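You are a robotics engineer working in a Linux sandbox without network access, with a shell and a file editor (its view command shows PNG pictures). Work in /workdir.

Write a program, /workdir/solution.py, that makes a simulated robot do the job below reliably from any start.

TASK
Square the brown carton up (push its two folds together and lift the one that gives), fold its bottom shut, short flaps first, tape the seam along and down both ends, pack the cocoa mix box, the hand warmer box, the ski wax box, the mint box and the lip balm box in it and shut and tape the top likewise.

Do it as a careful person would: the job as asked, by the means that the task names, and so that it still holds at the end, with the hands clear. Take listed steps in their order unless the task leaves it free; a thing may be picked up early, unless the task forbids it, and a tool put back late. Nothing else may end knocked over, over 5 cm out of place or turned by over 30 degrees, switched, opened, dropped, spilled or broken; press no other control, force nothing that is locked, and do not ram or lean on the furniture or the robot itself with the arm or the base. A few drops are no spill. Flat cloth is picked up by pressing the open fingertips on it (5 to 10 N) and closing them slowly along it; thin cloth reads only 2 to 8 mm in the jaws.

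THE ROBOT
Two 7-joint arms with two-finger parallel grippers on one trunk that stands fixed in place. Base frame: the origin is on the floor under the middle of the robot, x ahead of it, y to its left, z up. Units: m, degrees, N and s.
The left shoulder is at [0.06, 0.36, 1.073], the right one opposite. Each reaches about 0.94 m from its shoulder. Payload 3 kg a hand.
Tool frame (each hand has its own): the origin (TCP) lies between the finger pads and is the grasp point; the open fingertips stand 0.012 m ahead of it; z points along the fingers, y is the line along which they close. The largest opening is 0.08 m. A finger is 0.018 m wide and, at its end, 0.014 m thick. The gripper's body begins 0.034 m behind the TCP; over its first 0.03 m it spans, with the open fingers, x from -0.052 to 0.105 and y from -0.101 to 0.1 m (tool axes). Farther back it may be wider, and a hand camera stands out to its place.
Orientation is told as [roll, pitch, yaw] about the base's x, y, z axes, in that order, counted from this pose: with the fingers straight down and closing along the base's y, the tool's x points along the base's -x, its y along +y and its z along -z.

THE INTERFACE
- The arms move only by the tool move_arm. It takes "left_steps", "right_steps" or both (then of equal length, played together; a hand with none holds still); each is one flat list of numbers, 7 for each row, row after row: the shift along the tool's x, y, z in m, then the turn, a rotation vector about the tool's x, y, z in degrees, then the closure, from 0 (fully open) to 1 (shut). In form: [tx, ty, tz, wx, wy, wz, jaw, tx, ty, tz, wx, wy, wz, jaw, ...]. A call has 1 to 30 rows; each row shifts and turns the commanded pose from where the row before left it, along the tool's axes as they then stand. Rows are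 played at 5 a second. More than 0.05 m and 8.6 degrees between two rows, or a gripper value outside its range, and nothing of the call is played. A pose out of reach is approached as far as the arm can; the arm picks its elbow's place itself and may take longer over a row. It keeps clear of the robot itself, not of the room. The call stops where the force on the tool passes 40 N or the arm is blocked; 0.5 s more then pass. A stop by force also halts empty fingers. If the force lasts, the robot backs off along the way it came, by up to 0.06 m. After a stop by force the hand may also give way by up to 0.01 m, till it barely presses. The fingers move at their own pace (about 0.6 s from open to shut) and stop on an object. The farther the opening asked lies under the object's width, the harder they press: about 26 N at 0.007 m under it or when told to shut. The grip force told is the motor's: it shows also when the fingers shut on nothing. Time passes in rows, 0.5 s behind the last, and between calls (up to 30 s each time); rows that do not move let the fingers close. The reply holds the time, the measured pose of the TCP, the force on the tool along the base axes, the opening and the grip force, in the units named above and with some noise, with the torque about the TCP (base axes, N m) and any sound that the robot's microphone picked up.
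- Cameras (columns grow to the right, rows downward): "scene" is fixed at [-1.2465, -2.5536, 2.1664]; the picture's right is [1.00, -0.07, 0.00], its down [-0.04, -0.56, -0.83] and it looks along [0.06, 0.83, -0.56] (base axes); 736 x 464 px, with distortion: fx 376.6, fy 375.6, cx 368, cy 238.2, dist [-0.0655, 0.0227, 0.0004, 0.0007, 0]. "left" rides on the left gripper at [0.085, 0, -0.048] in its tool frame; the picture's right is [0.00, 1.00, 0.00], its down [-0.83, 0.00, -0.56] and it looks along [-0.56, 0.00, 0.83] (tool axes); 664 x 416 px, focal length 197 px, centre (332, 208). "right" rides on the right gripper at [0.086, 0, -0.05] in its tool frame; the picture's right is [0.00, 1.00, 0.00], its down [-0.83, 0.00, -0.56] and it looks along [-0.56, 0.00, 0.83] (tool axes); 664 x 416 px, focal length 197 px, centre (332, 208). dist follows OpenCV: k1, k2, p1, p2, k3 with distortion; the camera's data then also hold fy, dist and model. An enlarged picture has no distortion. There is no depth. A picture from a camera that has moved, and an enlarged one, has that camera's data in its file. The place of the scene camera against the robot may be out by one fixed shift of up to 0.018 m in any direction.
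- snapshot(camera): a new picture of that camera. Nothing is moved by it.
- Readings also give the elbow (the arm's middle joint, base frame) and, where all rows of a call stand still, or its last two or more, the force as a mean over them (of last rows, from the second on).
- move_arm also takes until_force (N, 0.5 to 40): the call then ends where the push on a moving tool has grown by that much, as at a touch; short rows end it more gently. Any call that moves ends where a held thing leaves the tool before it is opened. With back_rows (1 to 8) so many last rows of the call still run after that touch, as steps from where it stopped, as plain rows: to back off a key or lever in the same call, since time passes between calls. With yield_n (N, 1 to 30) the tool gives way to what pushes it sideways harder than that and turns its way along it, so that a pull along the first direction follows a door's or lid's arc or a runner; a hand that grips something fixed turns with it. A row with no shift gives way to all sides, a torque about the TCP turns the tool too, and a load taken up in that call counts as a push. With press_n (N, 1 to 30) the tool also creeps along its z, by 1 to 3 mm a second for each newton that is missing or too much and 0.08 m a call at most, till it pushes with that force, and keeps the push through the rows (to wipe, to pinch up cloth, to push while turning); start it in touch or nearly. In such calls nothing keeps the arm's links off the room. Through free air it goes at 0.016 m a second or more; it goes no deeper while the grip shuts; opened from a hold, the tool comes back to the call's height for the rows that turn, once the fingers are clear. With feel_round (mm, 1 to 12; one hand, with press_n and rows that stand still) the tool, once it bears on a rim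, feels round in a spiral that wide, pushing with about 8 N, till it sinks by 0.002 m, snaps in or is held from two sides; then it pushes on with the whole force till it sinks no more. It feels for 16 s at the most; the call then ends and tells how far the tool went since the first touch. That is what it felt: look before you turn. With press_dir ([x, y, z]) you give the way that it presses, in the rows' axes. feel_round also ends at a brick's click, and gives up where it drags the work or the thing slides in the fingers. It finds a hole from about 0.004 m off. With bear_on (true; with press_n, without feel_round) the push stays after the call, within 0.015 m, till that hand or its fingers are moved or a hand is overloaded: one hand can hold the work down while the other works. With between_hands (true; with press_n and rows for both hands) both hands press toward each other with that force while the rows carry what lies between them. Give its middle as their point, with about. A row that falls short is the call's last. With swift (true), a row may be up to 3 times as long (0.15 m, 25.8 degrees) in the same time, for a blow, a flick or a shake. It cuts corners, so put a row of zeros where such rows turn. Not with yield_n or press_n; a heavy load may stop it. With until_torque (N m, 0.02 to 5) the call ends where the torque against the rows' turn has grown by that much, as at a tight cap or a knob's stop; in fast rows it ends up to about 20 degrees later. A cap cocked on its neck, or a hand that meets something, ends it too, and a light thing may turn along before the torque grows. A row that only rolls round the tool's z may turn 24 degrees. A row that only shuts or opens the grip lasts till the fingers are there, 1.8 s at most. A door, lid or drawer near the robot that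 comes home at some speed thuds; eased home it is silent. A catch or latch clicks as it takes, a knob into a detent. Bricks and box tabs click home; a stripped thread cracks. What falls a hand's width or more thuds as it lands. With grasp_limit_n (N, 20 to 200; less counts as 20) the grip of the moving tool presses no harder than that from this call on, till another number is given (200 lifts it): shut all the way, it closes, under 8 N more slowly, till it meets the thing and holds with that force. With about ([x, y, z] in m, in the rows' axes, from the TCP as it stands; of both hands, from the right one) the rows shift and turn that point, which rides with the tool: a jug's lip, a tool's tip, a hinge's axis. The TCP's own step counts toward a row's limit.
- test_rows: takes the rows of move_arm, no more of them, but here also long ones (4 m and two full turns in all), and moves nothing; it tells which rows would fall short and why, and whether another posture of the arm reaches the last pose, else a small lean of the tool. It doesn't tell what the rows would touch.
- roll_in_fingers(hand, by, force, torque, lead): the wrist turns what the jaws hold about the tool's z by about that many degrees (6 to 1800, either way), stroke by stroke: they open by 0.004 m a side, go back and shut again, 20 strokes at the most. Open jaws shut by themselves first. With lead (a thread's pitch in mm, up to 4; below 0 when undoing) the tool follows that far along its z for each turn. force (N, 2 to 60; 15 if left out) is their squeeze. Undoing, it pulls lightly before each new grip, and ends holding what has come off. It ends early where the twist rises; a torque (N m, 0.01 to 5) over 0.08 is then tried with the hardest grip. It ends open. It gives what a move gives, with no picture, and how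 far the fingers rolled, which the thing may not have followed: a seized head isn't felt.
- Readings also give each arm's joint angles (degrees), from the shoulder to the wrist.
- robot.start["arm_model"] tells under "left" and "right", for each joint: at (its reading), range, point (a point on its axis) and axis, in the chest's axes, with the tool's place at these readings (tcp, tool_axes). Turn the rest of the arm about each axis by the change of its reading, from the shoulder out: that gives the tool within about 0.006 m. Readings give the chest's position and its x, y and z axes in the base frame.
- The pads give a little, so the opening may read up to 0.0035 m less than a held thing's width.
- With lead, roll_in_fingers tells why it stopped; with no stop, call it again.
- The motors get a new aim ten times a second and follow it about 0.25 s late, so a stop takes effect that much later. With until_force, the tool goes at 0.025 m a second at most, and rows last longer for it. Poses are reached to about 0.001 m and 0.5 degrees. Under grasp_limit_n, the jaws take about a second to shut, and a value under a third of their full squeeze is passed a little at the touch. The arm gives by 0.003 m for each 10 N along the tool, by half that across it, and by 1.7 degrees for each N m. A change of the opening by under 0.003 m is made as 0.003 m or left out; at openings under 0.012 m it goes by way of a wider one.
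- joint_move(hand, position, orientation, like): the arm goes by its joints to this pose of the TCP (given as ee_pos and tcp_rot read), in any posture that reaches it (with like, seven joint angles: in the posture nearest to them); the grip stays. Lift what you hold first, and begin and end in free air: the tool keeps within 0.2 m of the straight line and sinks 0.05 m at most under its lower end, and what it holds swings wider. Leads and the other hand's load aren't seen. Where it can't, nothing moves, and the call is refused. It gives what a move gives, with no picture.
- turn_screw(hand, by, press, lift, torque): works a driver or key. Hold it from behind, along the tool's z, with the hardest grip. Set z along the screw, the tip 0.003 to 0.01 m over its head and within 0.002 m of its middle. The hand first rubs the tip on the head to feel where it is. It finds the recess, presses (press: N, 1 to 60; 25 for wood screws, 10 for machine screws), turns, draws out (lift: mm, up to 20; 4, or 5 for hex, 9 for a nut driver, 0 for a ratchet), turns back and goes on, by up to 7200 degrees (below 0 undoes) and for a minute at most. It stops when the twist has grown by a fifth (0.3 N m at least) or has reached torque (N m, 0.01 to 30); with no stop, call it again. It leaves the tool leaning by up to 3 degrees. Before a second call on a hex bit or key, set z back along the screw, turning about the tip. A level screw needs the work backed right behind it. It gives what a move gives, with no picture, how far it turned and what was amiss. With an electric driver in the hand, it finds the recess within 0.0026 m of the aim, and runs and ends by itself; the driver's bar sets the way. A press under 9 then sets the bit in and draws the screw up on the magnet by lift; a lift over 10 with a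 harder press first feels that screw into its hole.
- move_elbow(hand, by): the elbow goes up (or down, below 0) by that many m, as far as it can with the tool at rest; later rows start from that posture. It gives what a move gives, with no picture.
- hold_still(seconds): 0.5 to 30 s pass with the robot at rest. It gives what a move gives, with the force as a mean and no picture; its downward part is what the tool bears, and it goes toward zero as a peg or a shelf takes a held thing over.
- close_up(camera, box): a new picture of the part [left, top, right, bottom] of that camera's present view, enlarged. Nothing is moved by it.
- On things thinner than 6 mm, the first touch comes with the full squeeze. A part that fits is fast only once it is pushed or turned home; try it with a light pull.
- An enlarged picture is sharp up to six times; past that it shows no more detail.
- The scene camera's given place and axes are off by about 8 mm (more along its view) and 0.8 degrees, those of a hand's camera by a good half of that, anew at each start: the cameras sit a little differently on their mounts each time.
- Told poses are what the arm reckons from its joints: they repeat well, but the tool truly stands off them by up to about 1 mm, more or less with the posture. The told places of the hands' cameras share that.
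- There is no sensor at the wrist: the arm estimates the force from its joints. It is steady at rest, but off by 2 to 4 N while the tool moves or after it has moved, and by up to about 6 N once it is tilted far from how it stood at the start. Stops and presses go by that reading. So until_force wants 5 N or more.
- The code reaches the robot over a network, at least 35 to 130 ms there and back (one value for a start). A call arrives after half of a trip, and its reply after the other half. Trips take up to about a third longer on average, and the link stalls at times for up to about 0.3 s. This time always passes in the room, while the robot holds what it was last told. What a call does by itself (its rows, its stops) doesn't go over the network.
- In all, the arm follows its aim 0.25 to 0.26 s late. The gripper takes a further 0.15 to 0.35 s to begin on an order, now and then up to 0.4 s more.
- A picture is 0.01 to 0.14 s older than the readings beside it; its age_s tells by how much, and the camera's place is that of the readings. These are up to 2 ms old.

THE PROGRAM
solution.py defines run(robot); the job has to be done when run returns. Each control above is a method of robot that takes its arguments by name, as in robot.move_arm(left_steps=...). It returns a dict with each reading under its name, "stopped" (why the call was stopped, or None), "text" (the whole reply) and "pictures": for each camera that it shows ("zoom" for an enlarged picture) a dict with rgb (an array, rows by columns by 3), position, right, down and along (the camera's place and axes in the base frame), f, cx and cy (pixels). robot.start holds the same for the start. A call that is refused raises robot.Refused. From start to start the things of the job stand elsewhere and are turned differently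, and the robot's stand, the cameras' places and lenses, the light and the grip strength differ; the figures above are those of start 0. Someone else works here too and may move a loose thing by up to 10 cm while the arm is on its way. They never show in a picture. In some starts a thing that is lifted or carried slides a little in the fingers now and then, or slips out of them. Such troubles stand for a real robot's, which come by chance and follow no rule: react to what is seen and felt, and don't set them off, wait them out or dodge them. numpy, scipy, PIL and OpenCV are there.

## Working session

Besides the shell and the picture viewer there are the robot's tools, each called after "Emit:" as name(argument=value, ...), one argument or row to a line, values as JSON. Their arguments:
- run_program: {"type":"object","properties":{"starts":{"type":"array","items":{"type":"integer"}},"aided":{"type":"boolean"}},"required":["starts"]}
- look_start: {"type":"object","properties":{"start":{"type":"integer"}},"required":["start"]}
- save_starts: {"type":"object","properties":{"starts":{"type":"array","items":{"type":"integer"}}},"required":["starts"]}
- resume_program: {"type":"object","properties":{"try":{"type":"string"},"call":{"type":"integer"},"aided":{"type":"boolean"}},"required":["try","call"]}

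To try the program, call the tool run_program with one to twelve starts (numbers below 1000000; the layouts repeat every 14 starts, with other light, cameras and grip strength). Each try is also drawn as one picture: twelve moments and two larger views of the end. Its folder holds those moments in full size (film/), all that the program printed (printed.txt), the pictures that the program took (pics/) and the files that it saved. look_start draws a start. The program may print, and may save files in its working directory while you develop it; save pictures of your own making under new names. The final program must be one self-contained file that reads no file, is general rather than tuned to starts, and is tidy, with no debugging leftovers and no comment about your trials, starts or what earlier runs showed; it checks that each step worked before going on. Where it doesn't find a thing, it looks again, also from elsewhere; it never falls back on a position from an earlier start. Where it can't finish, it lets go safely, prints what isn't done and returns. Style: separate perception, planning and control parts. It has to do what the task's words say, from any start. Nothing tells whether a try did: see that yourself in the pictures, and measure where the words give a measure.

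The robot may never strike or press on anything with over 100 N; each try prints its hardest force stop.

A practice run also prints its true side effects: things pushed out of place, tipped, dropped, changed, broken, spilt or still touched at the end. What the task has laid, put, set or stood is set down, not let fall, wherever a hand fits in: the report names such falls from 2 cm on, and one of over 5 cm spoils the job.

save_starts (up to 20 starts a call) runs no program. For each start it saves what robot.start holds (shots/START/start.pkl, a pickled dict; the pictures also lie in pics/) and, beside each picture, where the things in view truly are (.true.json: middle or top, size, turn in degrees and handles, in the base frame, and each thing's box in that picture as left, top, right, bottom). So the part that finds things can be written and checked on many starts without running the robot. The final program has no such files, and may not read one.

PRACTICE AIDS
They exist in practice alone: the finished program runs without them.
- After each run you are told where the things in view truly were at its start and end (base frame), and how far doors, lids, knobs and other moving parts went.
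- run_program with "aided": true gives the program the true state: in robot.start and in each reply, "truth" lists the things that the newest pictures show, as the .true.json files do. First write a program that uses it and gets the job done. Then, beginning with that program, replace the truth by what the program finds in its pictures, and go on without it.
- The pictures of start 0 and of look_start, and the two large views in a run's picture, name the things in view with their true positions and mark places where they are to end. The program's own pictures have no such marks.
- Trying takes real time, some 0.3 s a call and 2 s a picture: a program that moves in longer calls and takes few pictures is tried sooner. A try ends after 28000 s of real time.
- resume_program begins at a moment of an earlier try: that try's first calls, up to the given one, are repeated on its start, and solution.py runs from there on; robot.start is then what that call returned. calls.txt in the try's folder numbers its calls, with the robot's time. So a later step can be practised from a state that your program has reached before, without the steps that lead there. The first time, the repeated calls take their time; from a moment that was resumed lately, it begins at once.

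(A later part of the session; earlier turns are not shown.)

Emit:
run_program(
  starts=[4012,4013,4014,4015,4016,4017,4018,4019,4020,4021,4022,4023],
)

```text
start 4012: the program ran to its end; ended at 900 s after 391 calls; force stops 0; side effects: ski wax box was let fall 3 cm into its place; picture: runs/094_start4012/film.png
truly, at the start (base frame, m): brown carton middle [0.75, -0.045, 0.742], turned -90.0 degrees; cocoa mix box middle [0.772, 0.151, 0.758], turned -81.0 degrees; brown carton inside top [0.705, -0.045, 0.818], turned -90.0 degrees; hand warmer box middle [0.749, 0.282, 0.758], turned -86.0 degrees; ski wax box middle [0.61, 0.178, 0.754], turned -111.0 degrees; mint box middle [0.69, -0.38, 0.752], turned 4.0 degrees; lip balm box middle [0.832, -0.359, 0.751], turned 32.0 degrees; brown carton left bottom flap middle [0.665, -0.01, 0.748], turned to 0.0 degrees (shut 90.0, open 0.0); brown carton back bottom flap middle [0.661, -0.195, 0.751], turned to 0.0 degrees (shut 90.0, open 0.0); brown carton front bottom flap middle [0.661, -0.045, 0.742], turned to 0.0 degrees (shut 90.0, open 0.0); brown carton back wall middle [0.75, -0.195, 0.751], turned to 178.0 degrees (shut 90.0, open 0.0); brown carton left wall middle [0.75, -0.01, 0.748], turned to 2.0 degrees (shut 90.0, open 0.0); red tape gun middle [0.743, -0.501, 0.769], turned 2.0 degrees; brown carton back top flap middle [0.839, -0.195, 0.751], turned to 0.0 degrees (shut 90.0, open 0.0); brown carton left top flap middle [0.835, -0.01, 0.748], turned to 0.0 degrees (shut 90.0, open 0.0)
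truly, at the end (base frame, m): brown carton middle [0.675, 0.011, 0.792], turned -15.0 degrees; red tape gun middle [0.747, -0.5, 0.769], turned 3.0 degrees; brown carton back top flap middle [0.646, -0.101, 0.843], turned to 90.3 degrees (shut 90.0, open 0.0); brown carton back wall middle [0.636, -0.138, 0.792], turned to 90.2 degrees (shut 90.0, open 0.0); brown carton front top flap middle [0.665, -0.026, 0.843], turned to 90.3 degrees (shut 90.0, open 0.0); brown carton left top flap middle [0.584, -0.045, 0.839], turned to 90.0 degrees (shut 90.0, open 0.0); brown carton left wall middle [0.547, -0.035, 0.792], turned to 89.8 degrees (shut 90.0, open 0.0); brown carton right top flap middle [0.727, -0.083, 0.839], turned to 90.0 degrees (shut 90.0, open 0.0)
truly, parts that move: brown carton left bottom flap turns from 90 (shut) to 0 (open) degrees: 0 at the start, 0 to 100.1 on the way, 89.7 at the end; brown carton back bottom flap turns from 90 (shut) to 0 (open) degrees: 0 at the start, -124.3 to 90.3 on the way, 90 at the end; brown carton front bottom flap turns from 90 (shut) to 0 (open) degrees: 0 at the start, -121.6 to 90.3 on the way, 90 at the end; brown carton back wall turns from 90 (shut) to 0 (open) degrees: 178 at the start, 45 to 178 on the way, 90.2 at the end; brown carton left wall turns from 90 (shut) to 0 (open) degrees: 2 at the start, 2 to 135 on the way, 89.8 at the end; brown carton back top flap turns from 90 (shut) to 0 (open) degrees: 0 at the start, -126.8 to 90.3 on the way, 90.3 at the end; brown carton left top flap turns from 90 (shut) to 0 (open) degrees: 0 at the start, 0 to 102.5 on the way, 90 at the end; brown carton front top flap turns from 90 (shut) to 0 (open) degrees: 0 at the start, -118.9 to 90.5 on the way, 90.3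 at the end

start 4013: the program ran to its end; ended at 944 s after 427 calls; force stops 1, the hardest at 40 N; side effects: cocoa mix box was let fall 2 cm into its place; ski wax box was let fall 2 cm into its place; picture: runs/094_start4013/film.png
truly, at the start (base frame, m): brown carton middle [0.717, 0.017, 0.742], turned -93.0 degrees; cocoa mix box middle [0.899, 0.164, 0.758], turned 90.0 degrees; brown carton inside top [0.672, 0.02, 0.818], turned -93.0 degrees; hand warmer box middle [0.608, 0.223, 0.758], turned -82.0 degrees; ski wax box middle [0.784, 0.203, 0.754], turned -53.0 degrees; mint box middle [0.71, -0.298, 0.752], turned 3.0 degrees; lip balm box middle [0.838, -0.31, 0.751], turned 138.0 degrees; brown carton back bottom flap middle [0.62, -0.128, 0.751], turned to 0.0 degrees (shut 90.0, open 0.0); brown carton back wall middle [0.709, -0.133, 0.751], turned to 178.0 degrees (shut 90.0, open 0.0); brown carton back top flap middle [0.797, -0.137, 0.751], turned to 0.0 degrees (shut 90.0, open 0.0); red tape gun middle [0.716, -0.469, 0.769], turned 11.0 degrees; brown carton front bottom flap middle [0.628, 0.022, 0.742], turned to 0.0 degrees (shut 90.0, open 0.0); brown carton left bottom flap middle [0.634, 0.057, 0.748], turned to 0.0 degrees (shut 90.0, open 0.0); brown carton left wall middle [0.719, 0.052, 0.748], turned to 2.0 degrees (shut 90.0, open 0.0); brown carton front top flap middle [0.805, 0.012, 0.742], turned to 0.0 degrees (shut 90.0, open 0.0); brown carton left top flap middle [0.803, 0.048, 0.748], turned to 0.0 degrees (shut 90.0, open 0.0)
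truly, at the end (base frame, m): brown carton middle [0.681, 0.019, 0.792], turned -16.0 degrees; red tape gun middle [0.717, -0.464, 0.769], turned 10.0 degrees; brown carton front top flap middle [0.671, -0.018, 0.843], turned to 90.3 degrees (shut 90.0, open 0.0); brown carton left top flap middle [0.592, -0.034, 0.839], turned to 90.0 degrees (shut 90.0, open 0.0); brown carton back top flap middle [0.654, -0.094, 0.843], turned to 90.3 degrees (shut 90.0, open 0.0); brown carton back wall middle [0.643, -0.13, 0.792], turned to 91.9 degrees (shut 90.0, open 0.0); brown carton left wall middle [0.555, -0.025, 0.792], turned to 88.1 degrees (shut 90.0, open 0.0); brown carton right top flap middle [0.733, -0.077, 0.839], turned to 90.0 degrees (shut 90.0, open 0.0)
truly, parts that move: brown carton back bottom flap turns from 90 (shut) to 0 (open) degrees: 0 at the start, -118 to 90.3 on the way, 90 at the end; brown carton back wall turns from 90 (shut) to 0 (open) degrees: 178 at the start, 45 to 178 on the way, 91.9 at the end; brown carton back top flap turns from 90 (shut) to 0 (open) degrees: 0 at the start, -122 to 90.3 on the way, 90.3 at the end; brown carton front bottom flap turns from 90 (shut) to 0 (open) degrees: 0 at the start, -126.9 to 90.4 on the way, 90 at the end; brown carton left bottom flap turns from 90 (shut) to 0 (open) degrees: 0 at the start, 0 to 101.3 on the way, 89.7 at the end; brown carton left wall turns from 90 (shut) to 0 (open) degrees: 2 at the start, 2 to 135 on the way, 88.1 at the end; brown carton front top flap turns from 90 (shut) to 0 (open) degrees: 0 at the start, -123.3 to 90.4 on the way, 90.3 at the end; brown carton left top flap turns from 90 (shut) to 0 (open) degrees: 0 at the start, 0 to 102.5 on the way, 90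 at the end

start 4014: the program ran to its end; ended at 885 s after 381 calls; force stops 0; side effects: ski wax box was let fall 2 cm into its place; picture: runs/094_start4014/film.png
truly, at the start (base frame, m): cocoa mix box middle [0.814, 0.254, 0.758], turned 174.0 degrees; brown carton inside top [0.631, -0.021, 0.818], turned -92.0 degrees; hand warmer box middle [0.706, 0.267, 0.758], turned -96.0 degrees; ski wax box middle [0.68, 0.14, 0.754], turned -4.0 degrees; mint box middle [0.592, -0.378, 0.752], turned 150.0 degrees; lip balm box middle [0.851, -0.339, 0.751], turned -61.0 degrees; brown carton back wall middle [0.67, -0.173, 0.751], turned to 178.0 degrees (shut 90.0, open 0.0); brown carton back bottom flap middle [0.581, -0.169, 0.751], turned to 0.0 degrees (shut 90.0, open 0.0); brown carton back top flap middle [0.759, -0.176, 0.751], turned to 0.0 degrees (shut 90.0, open 0.0); brown carton left bottom flap middle [0.591, 0.015, 0.748], turned to 0.0 degrees (shut 90.0, open 0.0); brown carton front bottom flap middle [0.586, -0.02, 0.742], turned to 0.0 degrees (shut 90.0, open 0.0); red tape gun middle [0.743, -0.501, 0.769], turned 2.0 degrees; brown carton left wall middle [0.676, 0.012, 0.748], turned to 2.0 degrees (shut 90.0, open 0.0); brown carton front top flap middle [0.764, -0.026, 0.742], turned to 0.0 degrees (shut 90.0, open 0.0); brown carton left top flap middle [0.761, 0.009, 0.748], turned to 0.0 degrees (shut 90.0, open 0.0)
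truly, at the end (base frame, m): brown carton middle [0.683, 0.017, 0.792], turned -15.0 degrees; red tape gun middle [0.748, -0.503, 0.769], turned 4.0 degrees; brown carton back top flap middle [0.653, -0.095, 0.843], turned to 90.3 degrees (shut 90.0, open 0.0); brown carton front top flap middle [0.673, -0.02, 0.843], turned to 90.3 degrees (shut 90.0, open 0.0); brown carton left top flap middle [0.592, -0.039, 0.839], turned to 90.0 degrees (shut 90.0, open 0.0); brown carton back wall middle [0.644, -0.132, 0.792], turned to 90.0 degrees (shut 90.0, open 0.0); brown carton left wall middle [0.555, -0.029, 0.792], turned to 90.0 degrees (shut 90.0, open 0.0); brown carton right top flap middle [0.735, -0.076, 0.839], turned to 90.0 degrees (shut 90.0, open 0.0)
truly, parts that move: brown carton back wall turns from 90 (shut) to 0 (open) degrees: 178 at the start, 45 to 178 on the way, 90 at the end; brown carton back bottom flap turns from 90 (shut) to 0 (open) degrees: 0 at the start, -123.6 to 90.3 on the way, 90 at the end; brown carton back top flap turns from 90 (shut) to 0 (open) degrees: 0 at the start, -123.7 to 90.3 on the way, 90.3 at the end; brown carton left bottom flap turns from 90 (shut) to 0 (open) degrees: 0 at the start, 0 to 102.5 on the way, 89.7 at the end; brown carton front bottom flap turns from 90 (shut) to 0 (open) degrees: 0 at the start, -122.6 to 90.5 on the way, 90 at the end; brown carton left wall turns from 90 (shut) to 0 (open) degrees: 2 at the start, 2 to 135 on the way, 90 at the end; brown carton front top flap turns from 90 (shut) to 0 (open) degrees: 0 at the start, -123.1 to 90.6 on the way, 90.3 at the end; brown carton left top flap turns from 90 (shut) to 0 (open) degrees: 0 at the start, 0 to 102.5 on the way, 90 at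 the end

start 4015: the program ran to its end; ended at 1011 s after 449 calls; force stops 1, the hardest at 40 N; side effects: ski wax box was let fall 2 cm into its place; picture: runs/094_start4015/film.png
truly, at the start (base frame, m): brown carton middle [0.735, 0.069, 0.742], turned -106.0 degrees; cocoa mix box middle [0.89, 0.333, 0.758], turned 73.0 degrees; brown carton inside top [0.692, 0.081, 0.818], turned -106.0 degrees; hand warmer box middle [0.629, 0.368, 0.758], turned 169.0 degrees; ski wax box middle [0.637, 0.256, 0.754], turned -30.0 degrees; mint box middle [0.682, -0.296, 0.752], turned 27.0 degrees; lip balm box middle [0.855, -0.244, 0.751], turned -109.0 degrees; brown carton right bottom flap middle [0.603, -0.086, 0.744], turned to -0.0 degrees (shut 90.0, open 0.0); brown carton back bottom flap middle [0.608, -0.051, 0.751], turned to 0.0 degrees (shut 90.0, open 0.0); brown carton back wall middle [0.694, -0.076, 0.751], turned to 178.0 degrees (shut 90.0, open 0.0); brown carton front bottom flap middle [0.65, 0.093, 0.742], turned to 0.0 degrees (shut 90.0, open 0.0); brown carton back top flap middle [0.779, -0.1, 0.751], turned to 0.0 degrees (shut 90.0, open 0.0); brown carton left bottom flap middle [0.663, 0.126, 0.748], turned to 0.0 degrees (shut 90.0, open 0.0); brown carton left wall middle [0.745, 0.102, 0.748], turned to 2.0 degrees (shut 90.0, open 0.0); brown carton left top flap middle [0.826, 0.079, 0.748], turned to 0.0 degrees (shut 90.0, open 0.0); red tape gun middle [0.713, -0.423, 0.769], turned -2.0 degrees
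truly, at the end (base frame, m): brown carton middle [0.689, 0.011, 0.792], turned -13.0 degrees; red tape gun middle [0.724, -0.419, 0.769], turned -2.0 degrees; brown carton back top flap middle [0.663, -0.101, 0.843], turned to 90.3 degrees (shut 90.0, open 0.0); brown carton back wall middle [0.654, -0.139, 0.792], turned to 89.9 degrees (shut 90.0, open 0.0); brown carton front top flap middle [0.68, -0.026, 0.843], turned to 90.3 degrees (shut 90.0, open 0.0); brown carton left top flap middle [0.6, -0.047, 0.839], turned to 90.0 degrees (shut 90.0, open 0.0); brown carton left wall middle [0.563, -0.039, 0.792], turned to 90.1 degrees (shut 90.0, open 0.0); brown carton right top flap middle [0.743, -0.08, 0.839], turned to 90.0 degrees (shut 90.0, open 0.0)
truly, parts that move: brown carton right bottom flap turns from 90 (shut) to 0 (open) degrees: -0 at the start, -0 to 101.3 on the way, 89.7 at the end; brown carton back bottom flap turns from 90 (shut) to 0 (open) degrees: 0 at the start, -123.3 to 90.3 on the way, 90 at the end; brown carton back wall turns from 90 (shut) to 0 (open) degrees: 178 at the start, 45 to 178 on the way, 89.9 at the end; brown carton front bottom flap turns from 90 (shut) to 0 (open) degrees: 0 at the start, -122 to 90.4 on the way, 90 at the end; brown carton back top flap turns from 90 (shut) to 0 (open) degrees: 0 at the start, -124.8 to 90.3 on the way, 90.3 at the end; brown carton left bottom flap turns from 90 (shut) to 0 (open) degrees: 0 at the start, 0 to 99.3 on the way, 89.7 at the end; brown carton left wall turns from 90 (shut) to 0 (open) degrees: 2 at the start, 2 to 135 on the way, 90.1 at the end; brown carton left top flap turns from 90 (shut) to 0 (open) degrees: 0 at the start, 0 to 102.6 on the way, 90 at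 the end
Trying to make room for the carton: stopped in row 10 (left hand): the force on the tool passed its limit at 40 N (the readings are from after the stop); the commanded pose is now the measured one.

start 4016: the program ran to its end; ended at 683 s after 330 calls; force stops 0; side effects: cocoa mix box was let fall 2 cm into its place; picture: runs/094_start4016/film.png
truly, at the start (base frame, m): brown carton middle [0.727, -0.023, 0.742], turned -112.0 degrees; cocoa mix box middle [0.89, 0.273, 0.758], turned 105.0 degrees; brown carton inside top [0.686, -0.006, 0.818], turned -112.0 degrees; hand warmer box middle [0.656, 0.341, 0.758], turned 40.0 degrees; ski wax box middle [0.691, 0.203, 0.754], turned 26.0 degrees; mint box middle [0.601, -0.346, 0.752], turned -3.0 degrees; lip balm box middle [0.907, -0.228, 0.751], turned -169.0 degrees; brown carton back wall middle [0.671, -0.162, 0.751], turned to 178.0 degrees (shut 90.0, open 0.0); brown carton back bottom flap middle [0.589, -0.129, 0.751], turned to 0.0 degrees (shut 90.0, open 0.0); brown carton back top flap middle [0.754, -0.195, 0.751], turned to 0.0 degrees (shut 90.0, open 0.0); brown carton front bottom flap middle [0.645, 0.01, 0.742], turned to 0.0 degrees (shut 90.0, open 0.0); brown carton front top flap middle [0.81, -0.056, 0.742], turned to 0.0 degrees (shut 90.0, open 0.0); red tape gun middle [0.78, -0.477, 0.769], turned -5.0 degrees; brown carton left wall middle [0.74, 0.01, 0.748], turned to 2.0 degrees (shut 90.0, open 0.0); brown carton left bottom flap middle [0.661, 0.041, 0.748], turned to 0.0 degrees (shut 90.0, open 0.0); brown carton left top flap middle [0.819, -0.022, 0.748], turned to 0.0 degrees (shut 90.0, open 0.0)
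truly, at the end (base frame, m): brown carton middle [0.68, 0.018, 0.792], turned -15.0 degrees; hand warmer box middle [0.699, -0.077, 0.801], turned 12.0 degrees; mint box middle [0.622, -0.031, 0.787], turned 12.0 degrees; lip balm box middle [0.997, -0.252, 0.751], turned -170.0 degrees; brown carton back top flap middle [0.641, -0.126, 0.881], turned to 7.3 degrees (shut 90.0, open 0.0); brown carton front top flap middle [0.678, 0.013, 0.881], turned to 7.3 degrees (shut 90.0, open 0.0); brown carton left top flap middle [0.552, -0.027, 0.877], turned to 0.3 degrees (shut 90.0, open 0.0); brown carton back wall middle [0.64, -0.131, 0.792], turned to 90.5 degrees (shut 90.0, open 0.0); red tape gun middle [0.782, -0.482, 0.769], turned -11.0 degrees; brown carton left wall middle [0.552, -0.027, 0.792], turned to 89.5 degrees (shut 90.0, open 0.0); brown carton right top flap middle [0.768, -0.086, 0.877], turned to 0.0 degrees (shut 90.0, open 0.0)
truly, parts that move: brown carton back wall turns from 90 (shut) to 0 (open) degrees: 178 at the start, 45 to 178 on the way, 90.5 at the end; brown carton back bottom flap turns from 90 (shut) to 0 (open) degrees: 0 at the start, -119.1 to 90.3 on the way, 90.1 at the end; brown carton back top flap turns from 90 (shut) to 0 (open) degrees: 0 at the start, -121.3 to 10.4 on the way, 7.3 at the end; brown carton front bottom flap turns from 90 (shut) to 0 (open) degrees: 0 at the start, -125.5 to 90.4 on the way, 90.1 at the end; brown carton front top flap turns from 90 (shut) to 0 (open) degrees: 0 at the start, -123 to 11 on the way, 7.3 at the end; brown carton left wall turns from 90 (shut) to 0 (open) degrees: 2 at the start, 2 to 135 on the way, 89.5 at the end; brown carton left bottom flap turns from 90 (shut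) to 0 (open) degrees: 0 at the start, 0 to 99.5 on the way, 89.8 at the end; brown carton left top flap turns from 90 (shut) to 0 (open) degrees: 0 at the start, 0 to 0.3 on the way, 0.3 at the end
Trying to make room for the carton: the lip balm box is not in the fingers.
Trying to pack the lip balm box: the lip balm box cannot be handled where it lies.
Trying to pack the lip balm box: the lip balm box cannot be handled where it lies.
Trying to pack the lip balm box: the lip balm box cannot be handled where it lies.
Trying to pack the lip balm box: the lip balm box cannot be handled where it lies.
Trying to pack the lip balm box: the lip balm box cannot be handled where it lies.
Not done: pack the lip balm box; fold the short top flaps; fold the long top flaps; tape the top; put the tape gun back from the top.

start 4017: the program ran to its end; ended at 846 s after 360 calls; force stops 0; side effects: cocoa mix box was let fall 2 cm into its place; picture: runs/094_start4017/film.png
truly, at the start (base frame, m): brown carton middle [0.731, -0.002, 0.742], turned -99.0 degrees; cocoa mix box middle [0.866, 0.187, 0.758], turned -17.0 degrees; brown carton inside top [0.687, 0.005, 0.818], turned -99.0 degrees; hand warmer box middle [0.672, 0.302, 0.758], turned -157.0 degrees; ski wax box middle [0.637, 0.188, 0.754], turned 47.0 degrees; mint box middle [0.763, -0.333, 0.752], turned -29.0 degrees; lip balm box middle [0.88, -0.3, 0.751], turned -141.0 degrees; brown carton back bottom flap middle [0.619, -0.136, 0.751], turned to 0.0 degrees (shut 90.0, open 0.0); brown carton left bottom flap middle [0.652, 0.046, 0.748], turned to 0.0 degrees (shut 90.0, open 0.0); brown carton front bottom flap middle [0.643, 0.012, 0.742], turned to 0.0 degrees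 (shut 90.0, open 0.0); brown carton back wall middle [0.707, -0.15, 0.751], turned to 178.0 degrees (shut 90.0, open 0.0); brown carton left wall middle [0.736, 0.032, 0.748], turned to 2.0 degrees (shut 90.0, open 0.0); brown carton left top flap middle [0.82, 0.019, 0.748], turned to 0.0 degrees (shut 90.0, open 0.0); brown carton back top flap middle [0.795, -0.164, 0.751], turned to 0.0 degrees (shut 90.0, open 0.0); brown carton front top flap middle [0.819, -0.016, 0.742], turned to 0.0 degrees (shut 90.0, open 0.0)
truly, at the end (base frame, m): brown carton middle [0.674, 0.016, 0.792], turned -15.0 degrees; brown carton back top flap middle [0.648, -0.097, 0.843], turned to 90.3 degrees (shut 90.0, open 0.0); brown carton front top flap middle [0.664, -0.021, 0.843], turned to 90.3 degrees (shut 90.0, open 0.0); brown carton back wall middle [0.638, -0.134, 0.792], turned to 91.3 degrees (shut 90.0, open 0.0); brown carton left top flap middle [0.585, -0.04, 0.839], turned to 90.0 degrees (shut 90.0, open 0.0); brown carton left wall middle [0.548, -0.031, 0.792], turned to 88.7 degrees (shut 90.0, open 0.0); brown carton right top flap middle [0.727, -0.078, 0.839], turned to 90.0 degrees (shut 90.0, open 0.0)
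truly, parts that move: brown carton back bottom flap turns from 90 (shut) to 0 (open) degrees: 0 at the start, -129.2 to 90.3 on the way, 90 at the end; brown carton left bottom flap turns from 90 (shut) to 0 (open) degrees: 0 at the start, 0 to 103.3 on the way, 89.7 at the end; brown carton front bottom flap turns from 90 (shut) to 0 (open) degrees: 0 at the start, -116.4 to 90.4 on the way, 90 at the end; brown carton back wall turns from 90 (shut) to 0 (open) degrees: 178 at the start, 45 to 178 on the way, 91.3 at the end; brown carton left wall turns from 90 (shut) to 0 (open) degrees: 2 at the start, 2 to 135 on the way, 88.7 at the end; brown carton left top flap turns from 90 (shut) to 0 (open) degrees: 0 at the start, 0 to 102.5 on the way, 90 at the end; brown carton back top flap turns from 90 (shut) to 0 (open) degrees: 0 at the start, -123.6 to 90.3 on the way, 90.3 at the end; brown carton front top flap turns from 90 (shut) to 0 (open) degrees: 0 at the start, -119.9 to 90.4 on the way, 90.3 at the end

start 4018: the program ran to its end; ended at 994 s after 444 calls; force stops 0; side effects: none; picture: runs/094_start4018/film.png
truly, at the start (base frame, m): cocoa mix box middle [0.782, 0.184, 0.758], turned -2.0 degrees; brown carton inside top [0.693, 0.007, 0.818], turned -111.0 degrees; hand warmer box middle [0.761, 0.281, 0.758], turned 7.0 degrees; ski wax box middle [0.648, 0.172, 0.754], turned 171.0 degrees; mint box middle [0.682, -0.379, 0.752], turned -148.0 degrees; lip balm box middle [0.856, -0.367, 0.751], turned 16.0 degrees; brown carton right bottom flap middle [0.588, -0.151, 0.744], turned to -0.0 degrees (shut 90.0, open 0.0); brown carton back bottom flap middle [0.597, -0.116, 0.751], turned to 0.0 degrees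 (shut 90.0, open 0.0); brown carton back wall middle [0.68, -0.149, 0.751], turned to 178.0 degrees (shut 90.0, open 0.0); brown carton left bottom flap middle [0.668, 0.054, 0.748], turned to 0.0 degrees (shut 90.0, open 0.0); brown carton front bottom flap middle [0.652, 0.023, 0.742], turned to 0.0 degrees (shut 90.0, open 0.0); brown carton back top flap middle [0.762, -0.181, 0.751], turned to 0.0 degrees (shut 90.0, open 0.0); brown carton left wall middle [0.747, 0.023, 0.748], turned to 2.0 degrees (shut 90.0, open 0.0)
truly, at the end (base frame, m): brown carton middle [0.683, 0.021, 0.792], turned -15.0 degrees; red tape gun middle [0.744, -0.51, 0.769], turned 7.0 degrees; brown carton front top flap middle [0.674, -0.016, 0.843], turned to 90.3 degrees (shut 90.0, open 0.0); brown carton left top flap middle [0.594, -0.035, 0.839], turned to 90.0 degrees (shut 90.0, open 0.0); brown carton back top flap middle [0.656, -0.091, 0.843], turned to 90.3 degrees (shut 90.0, open 0.0); brown carton back wall middle [0.646, -0.128, 0.792], turned to 90.9 degrees (shut 90.0, open 0.0); brown carton left wall middle [0.557, -0.025, 0.792], turned to 89.1 degrees (shut 90.0, open 0.0); brown carton right top flap middle [0.736, -0.073, 0.839], turned to 90.0 degrees (shut 90.0, open 0.0)
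truly, parts that move: brown carton right bottom flap turns from 90 (shut) to 0 (open) degrees: -0 at the start, -0 to 103.6 on the way, 89.7 at the end; brown carton back bottom flap turns from 90 (shut) to 0 (open) degrees: 0 at the start, -121.3 to 90.3 on the way, 90 at the end; brown carton back wall turns from 90 (shut) to 0 (open) degrees: 178 at the start, 45 to 178 on the way, 90.9 at the end; brown carton left bottom flap turns from 90 (shut) to 0 (open) degrees: 0 at the start, 0 to 101.1 on the way, 89.7 at the end; brown carton front bottom flap turns from 90 (shut) to 0 (open) degrees: 0 at the start, -124.1 to 90.4 on the way, 90 at the end; brown carton back top flap turns from 90 (shut) to 0 (open) degrees: 0 at the start, -119.4 to 90.3 on the way, 90.3 at the end; brown carton left wall turns from 90 (shut) to 0 (open) degrees: 2 at the start, 2 to 135 on the way, 89.1 at the end; brown carton left top flap turns from 90 (shut) to 0 (open) degrees: 0 at the start, 0 to 102.5 on the way, 90 at the end

start 4019: the program ran to its end; ended at 943 s after 417 calls; force stops 0; side effects: cocoa mix box was let fall 2 cm into its place; ski wax box was let fall 2 cm into its place; picture: runs/094_start4019/film.png
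truly, at the start (base frame, m): brown carton middle [0.713, -0.087, 0.742], turned -101.0 degrees; cocoa mix box middle [0.849, 0.264, 0.758], turned -6.0 degrees; brown carton inside top [0.669, -0.079, 0.818], turned -101.0 degrees; hand warmer box middle [0.692, 0.3, 0.758], turned -97.0 degrees; ski wax box middle [0.732, 0.168, 0.754], turned -167.0 degrees; mint box middle [0.666, -0.411, 0.752], turned -19.0 degrees; lip balm box middle [0.866, -0.256, 0.751], turned 98.0 degrees; brown carton back wall middle [0.685, -0.235, 0.751], turned to 178.0 degrees (shut 90.0, open 0.0); brown carton back bottom flap middle [0.597, -0.218, 0.751], turned to 0.0 degrees (shut 90.0, open 0.0); brown carton back top flap middle [0.772, -0.251, 0.751], turned to 0.0 degrees (shut 90.0, open 0.0); brown carton front bottom flap middle [0.625, -0.071, 0.742], turned to 0.0 degrees (shut 90.0, open 0.0); brown carton left bottom flap middle [0.636, -0.037, 0.748], turned to 0.0 degrees (shut 90.0, open 0.0); brown carton left wall middle [0.719, -0.053, 0.748], turned to 2.0 degrees (shut 90.0, open 0.0); brown carton front top flap middle [0.8, -0.104, 0.742], turned to 0.0 degrees (shut 90.0, open 0.0); brown carton left top flap middle [0.803, -0.069, 0.748], turned to 0.0 degrees (shut 90.0, open 0.0); red tape gun middle [0.8, -0.545, 0.769], turned 3.0 degrees
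truly, at the end (base frame, m): brown carton middle [0.684, 0.016, 0.792], turned -15.0 degrees; brown carton back top flap middle [0.66, -0.097, 0.843], turned to 90.3 degrees (shut 90.0, open 0.0); brown carton front top flap middle [0.675, -0.021, 0.843], turned to 90.3 degrees (shut 90.0, open 0.0); brown carton left top flap middle [0.597, -0.039, 0.839], turned to 90.0 degrees (shut 90.0, open 0.0); brown carton back wall middle [0.651, -0.134, 0.792], turned to 92.2 degrees (shut 90.0, open 0.0); brown carton left wall middle [0.559, -0.03, 0.792], turned to 87.8 degrees (shut 90.0, open 0.0); brown carton right top flap middle [0.738, -0.079, 0.839], turned to 90.0 degrees (shut 90.0, open 0.0); red tape gun middle [0.809, -0.552, 0.769], turned -10.0 degrees
truly, parts that move: brown carton back wall turns from 90 (shut) to 0 (open) degrees: 178 at the start, 45 to 178 on the way, 92.2 at the end; brown carton back bottom flap turns from 90 (shut) to 0 (open) degrees: 0 at the start, -122.3 to 90.3 on the way, 90 at the end; brown carton back top flap turns from 90 (shut) to 0 (open) degrees: 0 at the start, -121 to 90.3 on the way, 90.3 at the end; brown carton front bottom flap turns from 90 (shut) to 0 (open) degrees: 0 at the start, -122.1 to 90.4 on the way, 90 at the end; brown carton left bottom flap turns from 90 (shut) to 0 (open) degrees: 0 at the start, 0 to 100.7 on the way, 89.7 at the end; brown carton left wall turns from 90 (shut) to 0 (open) degrees: 2 at the start, 2 to 135 on the way, 87.8 at the end; brown carton front top flap turns from 90 (shut) to 0 (open) degrees: 0 at the start, -121.8 to 90.4 on the way, 90.3 at the end; brown carton left top flap turns from 90 (shut) to 0 (open) degrees: 0 at the start, 0 to 102.5 on the way, 90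 at the end

start 4020: the program ran to its end; ended at 970 s after 419 calls; force stops 0; side effects: cocoa mix box was let fall 2 cm into its place; picture: runs/094_start4020/film.png
truly, at the start (base frame, m): brown carton middle [0.739, -0.003, 0.742], turned -94.0 degrees; cocoa mix box middle [0.808, 0.173, 0.758], turned 16.0 degrees; brown carton inside top [0.694, 0.0, 0.818], turned -94.0 degrees; hand warmer box middle [0.797, 0.358, 0.758], turned 83.0 degrees; ski wax box middle [0.679, 0.273, 0.754], turned 168.0 degrees; mint box middle [0.651, -0.326, 0.752], turned 24.0 degrees; lip balm box middle [0.773, -0.325, 0.751], turned 139.0 degrees; brown carton back bottom flap middle [0.64, -0.147, 0.751], turned to 0.0 degrees (shut 90.0, open 0.0); brown carton back wall middle [0.729, -0.153, 0.751], turned to 178.0 degrees (shut 90.0, open 0.0); brown carton back top flap middle [0.818, -0.159, 0.751], turned to 0.0 degrees (shut 90.0, open 0.0); brown carton front bottom flap middle [0.65, 0.003, 0.742], turned to 0.0 degrees (shut 90.0, open 0.0); brown carton left bottom flap middle [0.656, 0.037, 0.748], turned to 0.0 degrees (shut 90.0, open 0.0); brown carton left wall middle [0.741, 0.032, 0.748], turned to 2.0 degrees (shut 90.0, open 0.0); brown carton front top flap middle [0.827, -0.009, 0.742], turned to 0.0 degrees (shut 90.0, open 0.0); brown carton left top flap middle [0.826, 0.026, 0.748], turned to 0.0 degrees (shut 90.0, open 0.0); leaflet middle [1.005, -0.141, 0.873], turned -102.0 degrees
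truly, at the end (base frame, m): brown carton middle [0.677, 0.013, 0.792], turned -15.0 degrees; brown carton back top flap middle [0.649, -0.099, 0.843], turned to 90.3 degrees (shut 90.0, open 0.0); brown carton back wall middle [0.639, -0.136, 0.792], turned to 90.1 degrees (shut 90.0, open 0.0); brown carton front top flap middle [0.668, -0.024, 0.843], turned to 90.3 degrees (shut 90.0, open 0.0); brown carton left top flap middle [0.587, -0.043, 0.839], turned to 90.0 degrees (shut 90.0, open 0.0); brown carton left wall middle [0.55, -0.034, 0.792], turned to 89.9 degrees (shut 90.0, open 0.0); brown carton right top flap middle [0.73, -0.08, 0.839], turned to 90.0 degrees (shut 90.0, open 0.0); red tape gun middle [0.84, -0.473, 0.769], turned -12.0 degrees
truly, parts that move: brown carton back bottom flap turns from 90 (shut) to 0 (open) degrees: 0 at the start, -124.7 to 90.3 on the way, 90 at the end; brown carton back wall turns from 90 (shut) to 0 (open) degrees: 178 at the start, 45 to 178 on the way, 90.1 at the end; brown carton back top flap turns from 90 (shut) to 0 (open) degrees: 0 at the start, -123.5 to 90.3 on the way, 90.3 at the end; brown carton front bottom flap turns from 90 (shut) to 0 (open) degrees: 0 at the start, -121.4 to 90.4 on the way, 90 at the end; brown carton left bottom flap turns from 90 (shut) to 0 (open) degrees: 0 at the start, 0 to 100.6 on the way, 89.7 at the end; brown carton left wall turns from 90 (shut) to 0 (open) degrees: 2 at the start, 2 to 135 on the way, 89.9 at the end; brown carton front top flap turns from 90 (shut) to 0 (open) degrees: 0 at the start, -120.1 to 90.4 on the way, 90.3 at the end; brown carton left top flap turns from 90 (shut) to 0 (open) degrees: 0 at the start, 0 to 102.5 on the way, 90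 at the end

start 4021: the program ran to its end; ended at 950 s after 408 calls; force stops 0; side effects: none; picture: runs/094_start4021/film.png
truly, at the start (base frame, m): cocoa mix box middle [0.898, 0.119, 0.758], turned 177.0 degrees; brown carton inside top [0.635, 0.06, 0.818], turned -81.0 degrees; hand warmer box middle [0.858, 0.254, 0.758], turned 3.0 degrees; ski wax box middle [0.712, 0.27, 0.754], turned 112.0 degrees; mint box middle [0.772, -0.265, 0.752], turned 131.0 degrees; lip balm box middle [0.588, -0.274, 0.751], turned -33.0 degrees; brown carton back bottom flap middle [0.615, -0.095, 0.751], turned to 0.0 degrees (shut 90.0, open 0.0); brown carton back wall middle [0.703, -0.08, 0.751], turned to 178.0 degrees (shut 90.0, open 0.0); brown carton front bottom flap middle [0.591, 0.053, 0.742], turned to 0.0 degrees (shut 90.0, open 0.0); brown carton left bottom flap middle [0.59, 0.089, 0.748], turned to 0.0 degrees (shut 90.0, open 0.0); brown carton left wall middle [0.673, 0.102, 0.748], turned to 2.0 degrees (shut 90.0, open 0.0); brown carton back top flap middle [0.791, -0.066, 0.751], turned to 0.0 degrees (shut 90.0, open 0.0); brown carton left top flap middle [0.757, 0.116, 0.748], turned to 0.0 degrees (shut 90.0, open 0.0); brown carton front top flap middle [0.767, 0.082, 0.742], turned to 0.0 degrees (shut 90.0, open 0.0); red tape gun middle [0.744, -0.401, 0.769], turned 2.0 degrees
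truly, at the end (base frame, m): brown carton middle [0.686, 0.016, 0.792], turned -15.0 degrees; red tape gun middle [0.748, -0.399, 0.769], turned 3.0 degrees; brown carton back top flap middle [0.659, -0.096, 0.843], turned to 90.3 degrees (shut 90.0, open 0.0); brown carton front top flap middle [0.676, -0.021, 0.843], turned to 90.3 degrees (shut 90.0, open 0.0); brown carton left top flap middle [0.597, -0.039, 0.839], turned to 90.0 degrees (shut 90.0, open 0.0); brown carton back wall middle [0.65, -0.133, 0.792], turned to 91.3 degrees (shut 90.0, open 0.0); brown carton left wall middle [0.56, -0.03, 0.792], turned to 88.7 degrees (shut 90.0, open 0.0); brown carton right top flap middle [0.739, -0.078, 0.839], turned to 90.0 degrees (shut 90.0, open 0.0)
truly, parts that move: brown carton back bottom flap turns from 90 (shut) to 0 (open) degrees: 0 at the start, -122.6 to 90.3 on the way, 90 at the end; brown carton back wall turns from 90 (shut) to 0 (open) degrees: 178 at the start, 45 to 178 on the way, 91.3 at the end; brown carton front bottom flap turns from 90 (shut) to 0 (open) degrees: 0 at the start, -121.4 to 90.4 on the way, 90 at the end; brown carton left bottom flap turns from 90 (shut) to 0 (open) degrees: 0 at the start, 0 to 104.3 on the way, 89.7 at the end; brown carton left wall turns from 90 (shut) to 0 (open) degrees: 2 at the start, 2 to 135 on the way, 88.7 at the end; brown carton back top flap turns from 90 (shut) to 0 (open) degrees: 0 at the start, -120.8 to 90.3 on the way, 90.3 at the end; brown carton left top flap turns from 90 (shut) to 0 (open) degrees: 0 at the start, 0 to 102.5 on the way, 90 at the end; brown carton front top flap turns from 90 (shut) to 0 (open) degrees: 0 at the start, -124.3 to 90.4 on the way, 90.3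 at the end

start 4022: the program ran to its end; ended at 939 s after 429 calls; force stops 1, the hardest at 40 N; side effects: cocoa mix box was let fall 2 cm into its place; ski wax box was let fall 2 cm into its place; picture: runs/094_start4022/film.png
truly, at the start (base frame, m): brown carton middle [0.72, -0.032, 0.742], turned -102.0 degrees; cocoa mix box middle [0.884, 0.185, 0.758], turned 113.0 degrees; brown carton inside top [0.677, -0.023, 0.818], turned -102.0 degrees; hand warmer box middle [0.758, 0.17, 0.758], turned -166.0 degrees; ski wax box middle [0.665, 0.261, 0.754], turned -163.0 degrees; mint box middle [0.653, -0.345, 0.752], turned 127.0 degrees; lip balm box middle [0.859, -0.377, 0.751], turned 153.0 degrees; brown carton back bottom flap middle [0.603, -0.161, 0.751], turned to 0.0 degrees (shut 90.0, open 0.0); brown carton back wall middle [0.69, -0.179, 0.751], turned to 178.0 degrees (shut 90.0, open 0.0); brown carton back top flap middle [0.777, -0.197, 0.751], turned to 0.0 degrees (shut 90.0, open 0.0); brown carton front bottom flap middle [0.633, -0.014, 0.742], turned to 0.0 degrees (shut 90.0, open 0.0); brown carton left bottom flap middle [0.644, 0.019, 0.748], turned to 0.0 degrees (shut 90.0, open 0.0); brown carton left wall middle [0.727, 0.002, 0.748], turned to 2.0 degrees (shut 90.0, open 0.0)
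truly, at the end (base frame, m): brown carton middle [0.68, 0.012, 0.792], turned -15.0 degrees; brown carton back top flap middle [0.653, -0.1, 0.843], turned to 90.3 degrees (shut 90.0, open 0.0); brown carton back wall middle [0.643, -0.137, 0.792], turned to 91.3 degrees (shut 90.0, open 0.0); brown carton front top flap middle [0.67, -0.024, 0.843], turned to 90.3 degrees (shut 90.0, open 0.0); brown carton left top flap middle [0.591, -0.042, 0.839], turned to 90.0 degrees (shut 90.0, open 0.0); brown carton left wall middle [0.554, -0.033, 0.792], turned to 88.7 degrees (shut 90.0, open 0.0); red tape gun middle [0.794, -0.536, 0.769], turned -14.0 degrees; brown carton right top flap middle [0.733, -0.082, 0.839], turned to 90.0 degrees (shut 90.0, open 0.0)
truly, parts that move: brown carton back bottom flap turns from 90 (shut) to 0 (open) degrees: 0 at the start, -122.3 to 90.3 on the way, 90 at the end; brown carton back wall turns from 90 (shut) to 0 (open) degrees: 178 at the start, 45 to 178 on the way, 91.3 at the end; brown carton back top flap turns from 90 (shut) to 0 (open) degrees: 0 at the start, -124.5 to 90.3 on the way, 90.3 at the end; brown carton front bottom flap turns from 90 (shut) to 0 (open) degrees: 0 at the start, -125.4 to 90.4 on the way, 90 at the end; brown carton left bottom flap turns from 90 (shut) to 0 (open) degrees: 0 at the start, 0 to 101.7 on the way, 89.7 at the end; brown carton left wall turns from 90 (shut) to 0 (open) degrees: 2 at the start, 2 to 135 on the way, 88.7 at the end; brown carton left top flap turns from 90 (shut) to 0 (open) degrees: 0 at the start, 0 to 100.6 on the way, 90 at the end; brown carton front top flap turns from 90 (shut) to 0 (open) degrees: 0 at the start, -119.8 to 90.4 on the way, 90.3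 at the end
Trying to square the carton up: stopped in row 12 (left hand): the force on the tool passed its limit at 40 N (the readings are from after the stop); the commanded pose is now the measured one.

start 4023: the program ran to its end; ended at 977 s after 431 calls; force stops 0; side effects: cocoa mix box was let fall 2 cm into its place; ski wax box was let fall 2 cm into its place; picture: runs/094_start4023/film.png
truly, at the start (base frame, m): brown carton middle [0.722, -0.046, 0.742], turned -89.0 degrees; cocoa mix box middle [0.803, 0.141, 0.758], turned 126.0 degrees; brown carton inside top [0.678, -0.047, 0.818], turned -89.0 degrees; hand warmer box middle [0.748, 0.326, 0.758], turned 120.0 degrees; ski wax box middle [0.673, 0.177, 0.754], turned -122.0 degrees; mint box middle [0.762, -0.386, 0.752], turned -169.0 degrees; lip balm box middle [0.857, -0.359, 0.751], turned 71.0 degrees; brown carton left bottom flap middle [0.637, -0.013, 0.748], turned to 0.0 degrees (shut 90.0, open 0.0); brown carton back bottom flap middle [0.637, -0.198, 0.751], turned to 0.0 degrees (shut 90.0, open 0.0); brown carton front bottom flap middle [0.634, -0.048, 0.742], turned to 0.0 degrees (shut 90.0, open 0.0); brown carton left wall middle [0.722, -0.011, 0.748], turned to 2.0 degrees (shut 90.0, open 0.0); brown carton back wall middle [0.726, -0.196, 0.751], turned to 178.0 degrees (shut 90.0, open 0.0); brown carton left top flap middle [0.807, -0.009, 0.748], turned to 0.0 degrees (shut 90.0, open 0.0); red tape gun middle [0.712, -0.542, 0.769], turned 4.0 degrees; brown carton back top flap middle [0.814, -0.194, 0.751], turned to 0.0 degrees (shut 90.0, open 0.0); brown carton front top flap middle [0.811, -0.044, 0.742], turned to 0.0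 degrees (shut 90.0, open 0.0)
truly, at the end (base frame, m): brown carton middle [0.682, 0.018, 0.792], turned -13.0 degrees; red tape gun middle [0.718, -0.538, 0.769], turned 5.0 degrees; brown carton front top flap middle [0.673, -0.019, 0.843], turned to 90.3 degrees (shut 90.0, open 0.0); brown carton back top flap middle [0.661, -0.095, 0.843], turned to 90.3 degrees (shut 90.0, open 0.0); brown carton left top flap middle [0.596, -0.039, 0.839], turned to 90.0 degrees (shut 90.0, open 0.0); brown carton back wall middle [0.652, -0.132, 0.792], turned to 92.2 degrees (shut 90.0, open 0.0); brown carton left wall middle [0.558, -0.032, 0.792], turned to 87.8 degrees (shut 90.0, open 0.0)
truly, parts that move: brown carton left bottom flap turns from 90 (shut) to 0 (open) degrees: 0 at the start, 0 to 103.4 on the way, 89.7 at the end; brown carton back bottom flap turns from 90 (shut) to 0 (open) degrees: 0 at the start, -122.8 to 90.3 on the way, 90 at the end; brown carton front bottom flap turns from 90 (shut) to 0 (open) degrees: 0 at the start, -123.6 to 90.4 on the way, 90 at the end; brown carton left wall turns from 90 (shut) to 0 (open) degrees: 2 at the start, 2 to 135 on the way, 87.8 at the end; brown carton back wall turns from 90 (shut) to 0 (open) degrees: 178 at the start, 45 to 178 on the way, 92.2 at the end; brown carton left top flap turns from 90 (shut) to 0 (open) degrees: 0 at the start, 0 to 102.5 on the way, 90 at the end; brown carton back top flap turns from 90 (shut) to 0 (open) degrees: 0 at the start, -123.6 to 90.3 on the way, 90.3 at the end; brown carton front top flap turns from 90 (shut) to 0 (open) degrees: 0 at the start, -120.4 to 90.4 on the way, 90.3 at the end
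Trying to pack the cocoa mix box: a hand meets something on its way down.
```

```bash
cd /workdir; sed -n '18p' runs/094_start4016/log.txt | cut -c70-520; grep -B12 -A12 -m1 "TROUBLE" runs/094_start4016/log.txt | cut -c1-150 | grep -v "see box \[[0-9]*, .*ag0.9[0-9] *$"; for s in 4013 4015 4022; do echo "--- $s"; grep -B4 -m1 "passed its limit" runs/094_start$s/log.txt | cut -c1-190; done; echo --- 4023;  grep -B5 -A12 -m1 "TROUBLE" runs/094_start4023/log.txt | cut -c1-150 | grep "see box.*cocoa\|descend\|approach"
```

```text
7400 flat[699,-93,740] yaw-21.9 skew88.0 [0,0,0,0,0,0,0,0]; tape gun[918,-540,769] yaw-4.9 tilt0; cocoa mix box[889,272,758] yaw103.9 tilt0; hand warmer box[655,339,758] yaw40.2 tilt0; ski wax box[691,202,754] yaw26.2 tilt0; mint box[601,-346,752] yaw176.3 tilt0; lip balm box[908,-228,751] yaw10.9 tilt0
  16 t27.7 survey>feel_table l[580,121,802]F[1,0,0]w0.0 q[17,30,7,122,-7,29,30] 
   mounts {'l': '[-5,2,8][1,3,-3]', 'r': '[4,1,-4][0,4,-1]'} table 0.7400 flat[699,-93,740] yaw-21.9 skew88.0 [0,0,0,0,0,0,0,0]; tape gun[918,-540,769
== make room for the carton (call 16, t 27.7)
  17 t36.8 park>travel l[560,280,1080]F[-2,0,1]w79.9 q[5,-8,4,126,1,61,8] 
  18 t40.8 approach>travel r[908,-228,829]F[0,0,0]w62.0 q[-3,68,19,60,-28,26,-169] 
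   see box [19]: lip balm box[906,-227,751] yaw11.4 tilt0 ag0.97  
  20 t41.7 approach_box>approach r[906,-227,828]F[0,0,0]w62.0 q[-3,68,19,61,-28,25,-170] 
  21 t45.1 take_box>descend r[906,-227,758]F[0,1,0]w62.0 q[-2,78,18,52,-28,23,-171] 
  22 t46.4 take_hold>grip r[906,-227,758]F[0,1,0]w0.0 q[-2,78,18,52,-28,23,-171] 
  23 t47.5 is_holding>wait  
  24 t49.0 let_go>grip r[906,-227,758]F[1,1,0]w79.9 q[-2,78,18,52,-28,23,-171] 
  25 t50.4 take_hold>let_go r[906,-227,818]F[0,0,-1]w79.9 q[-4,69,19,60,-28,25,-169] 
TROUBLE make room for the carton the lip balm box is not in the fingers
== recover (call 25)
  26 t51.7 recover>draw_off r[906,-227,838]F[-1,1,0]w79.9 q[-4,66,20,62,-28,26,-169] 
  27 t54.2 recover>draw_off r[905,-226,1034]F[-1,1,0]w79.9 q[-7,50,26,62,-24,42,-172] 
  28 t60.9 search>travel l[653,85,1089]F[0,1,0]w79.9 q[12,19,11,91,10,71,13] r[608,-254,1089]F[1,0,0]w79.9 q[0,2,8,114,14,66,10] 
  29 t61.6 search>travel l[652,85,1089]F[0,1,0]w79.9 q[12,19,11,91,10,71,13] r[608,-253,1089]F[0,0,0]w79.9 q[0,2,8,114,14,66,9] 
   see carton [30, 31]: flat[699,-94,740] yaw-21.9 skew88.2 [0,0,0,0,0,0,0,0] ag0.99  
  32 t64.5 park>travel l[560,280,1080]F[0,0,0]w79.9 q[5,-7,4,126,1,62,8] r[560,-400,1080]F[2,0,0]w79.9 q[-6,-8,2,127,0,62,-4] 
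   see gun [33, 34]: tape gun[920,-539,769] yaw-4.7 tilt0 ag0.92  
--- 4013
== put the tape gun back from the bottom (call 200, t 445.9)
  201 t449.2 return_gun>travel r[691,-490,808]F[0,0,-3]w22.1 q[-44,42,31,112,-33,25,-4] 
  202 t450.8 attempt>return_gun r[691,-490,773]F[-1,-1,-2]w22.1 q[-41,46,28,110,-35,22,-3] 
  203 t452.9 attempt>return_gun r[690,-490,758]F[0,0,-2]w22.1 q[-40,47,26,109,-36,20,-3] 
  204 t453.9 let_go>grip r[691,-490,758]F[-1,-1,2]w25.4 q[-40,47,26,109,-36,20,-2]  stops so far: 1, the hardest at 40 N stopped in row 1 (right hand): the force on the tool passed its limit
--- 4015
  18 t44.7 approach>travel l[896,331,860]F[-1,1,2]w56.9 q[-6,61,11,62,-6,39,-16] 
   see box [19]: cocoa mix box[891,333,758] yaw72.8 tilt0 ag0.98  
  20 t47.4 approach_box>approach l[895,331,860]F[0,2,0]w56.9 q[-6,60,11,62,-6,39,-15] 
  21 t50.4 shift>drag l[896,331,799]F[0,0,1]w56.9 q[-5,68,11,58,-6,35,-16] 
  22 t53.2 shift>drag l[896,331,791]F[1,1,1]w56.9 q[-5,69,11,57,-6,35,-16]  stops so far: 1, the hardest at 40 N stopped in row 10 (left hand): the force on the tool passed its limit at 40 N
--- 4022
== square the carton up (call 47, t 90.4)
  48 t94.5 approach>travel l[749,100,834]F[-1,1,0]w40.0 q[7,52,18,78,-18,53,-72] r[665,-301,836]F[-1,-1,0]w39.7 q[-11,30,14,117,25,32,82] 
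   see there [49, 50]: True  
  51 t95.6 approach_carton>approach l[749,101,834]F[-1,1,0]w40.0 q[7,52,18,78,-18,53,-72] r[665,-301,836]F[-1,-1,0]w39.7 q[-11,30,14,117,25,32,82] 
  52 t98.6 square>descend l[751,100,788]F[-1,1,1]w40.0 q[8,57,17,76,-19,50,-72] r[665,-301,787]F[0,0,-1]w39.7 q[-10,36,14,116,26,27,80]  stops so far: 1, the hardest at 40 N stopped in row 1
--- 4023
  229 t531.1 approach>travel l[815,186,841]F[0,1,0]w75.9 q[15,57,-11,66,40,59,78] 
   see box [230]: cocoa mix box[816,149,758] yaw-90.0 tilt0 ag0.97  
  231 t532.0 approach_box>approach l[816,186,841]F[0,2,0]w75.9 q[15,58,-11,66,40,59,78] 
  232 t535.2 take_box>descend l[817,186,791]F[2,0,2]w75.9 q[14,63,-10,64,41,56,77]  stopped in row 13 (left hand): the force on the tool changed by as
   see box [239, 240]: cocoa mix box[863,199,758] yaw89.5 tilt0 ag0.96 MOVED 0.069 180  
```

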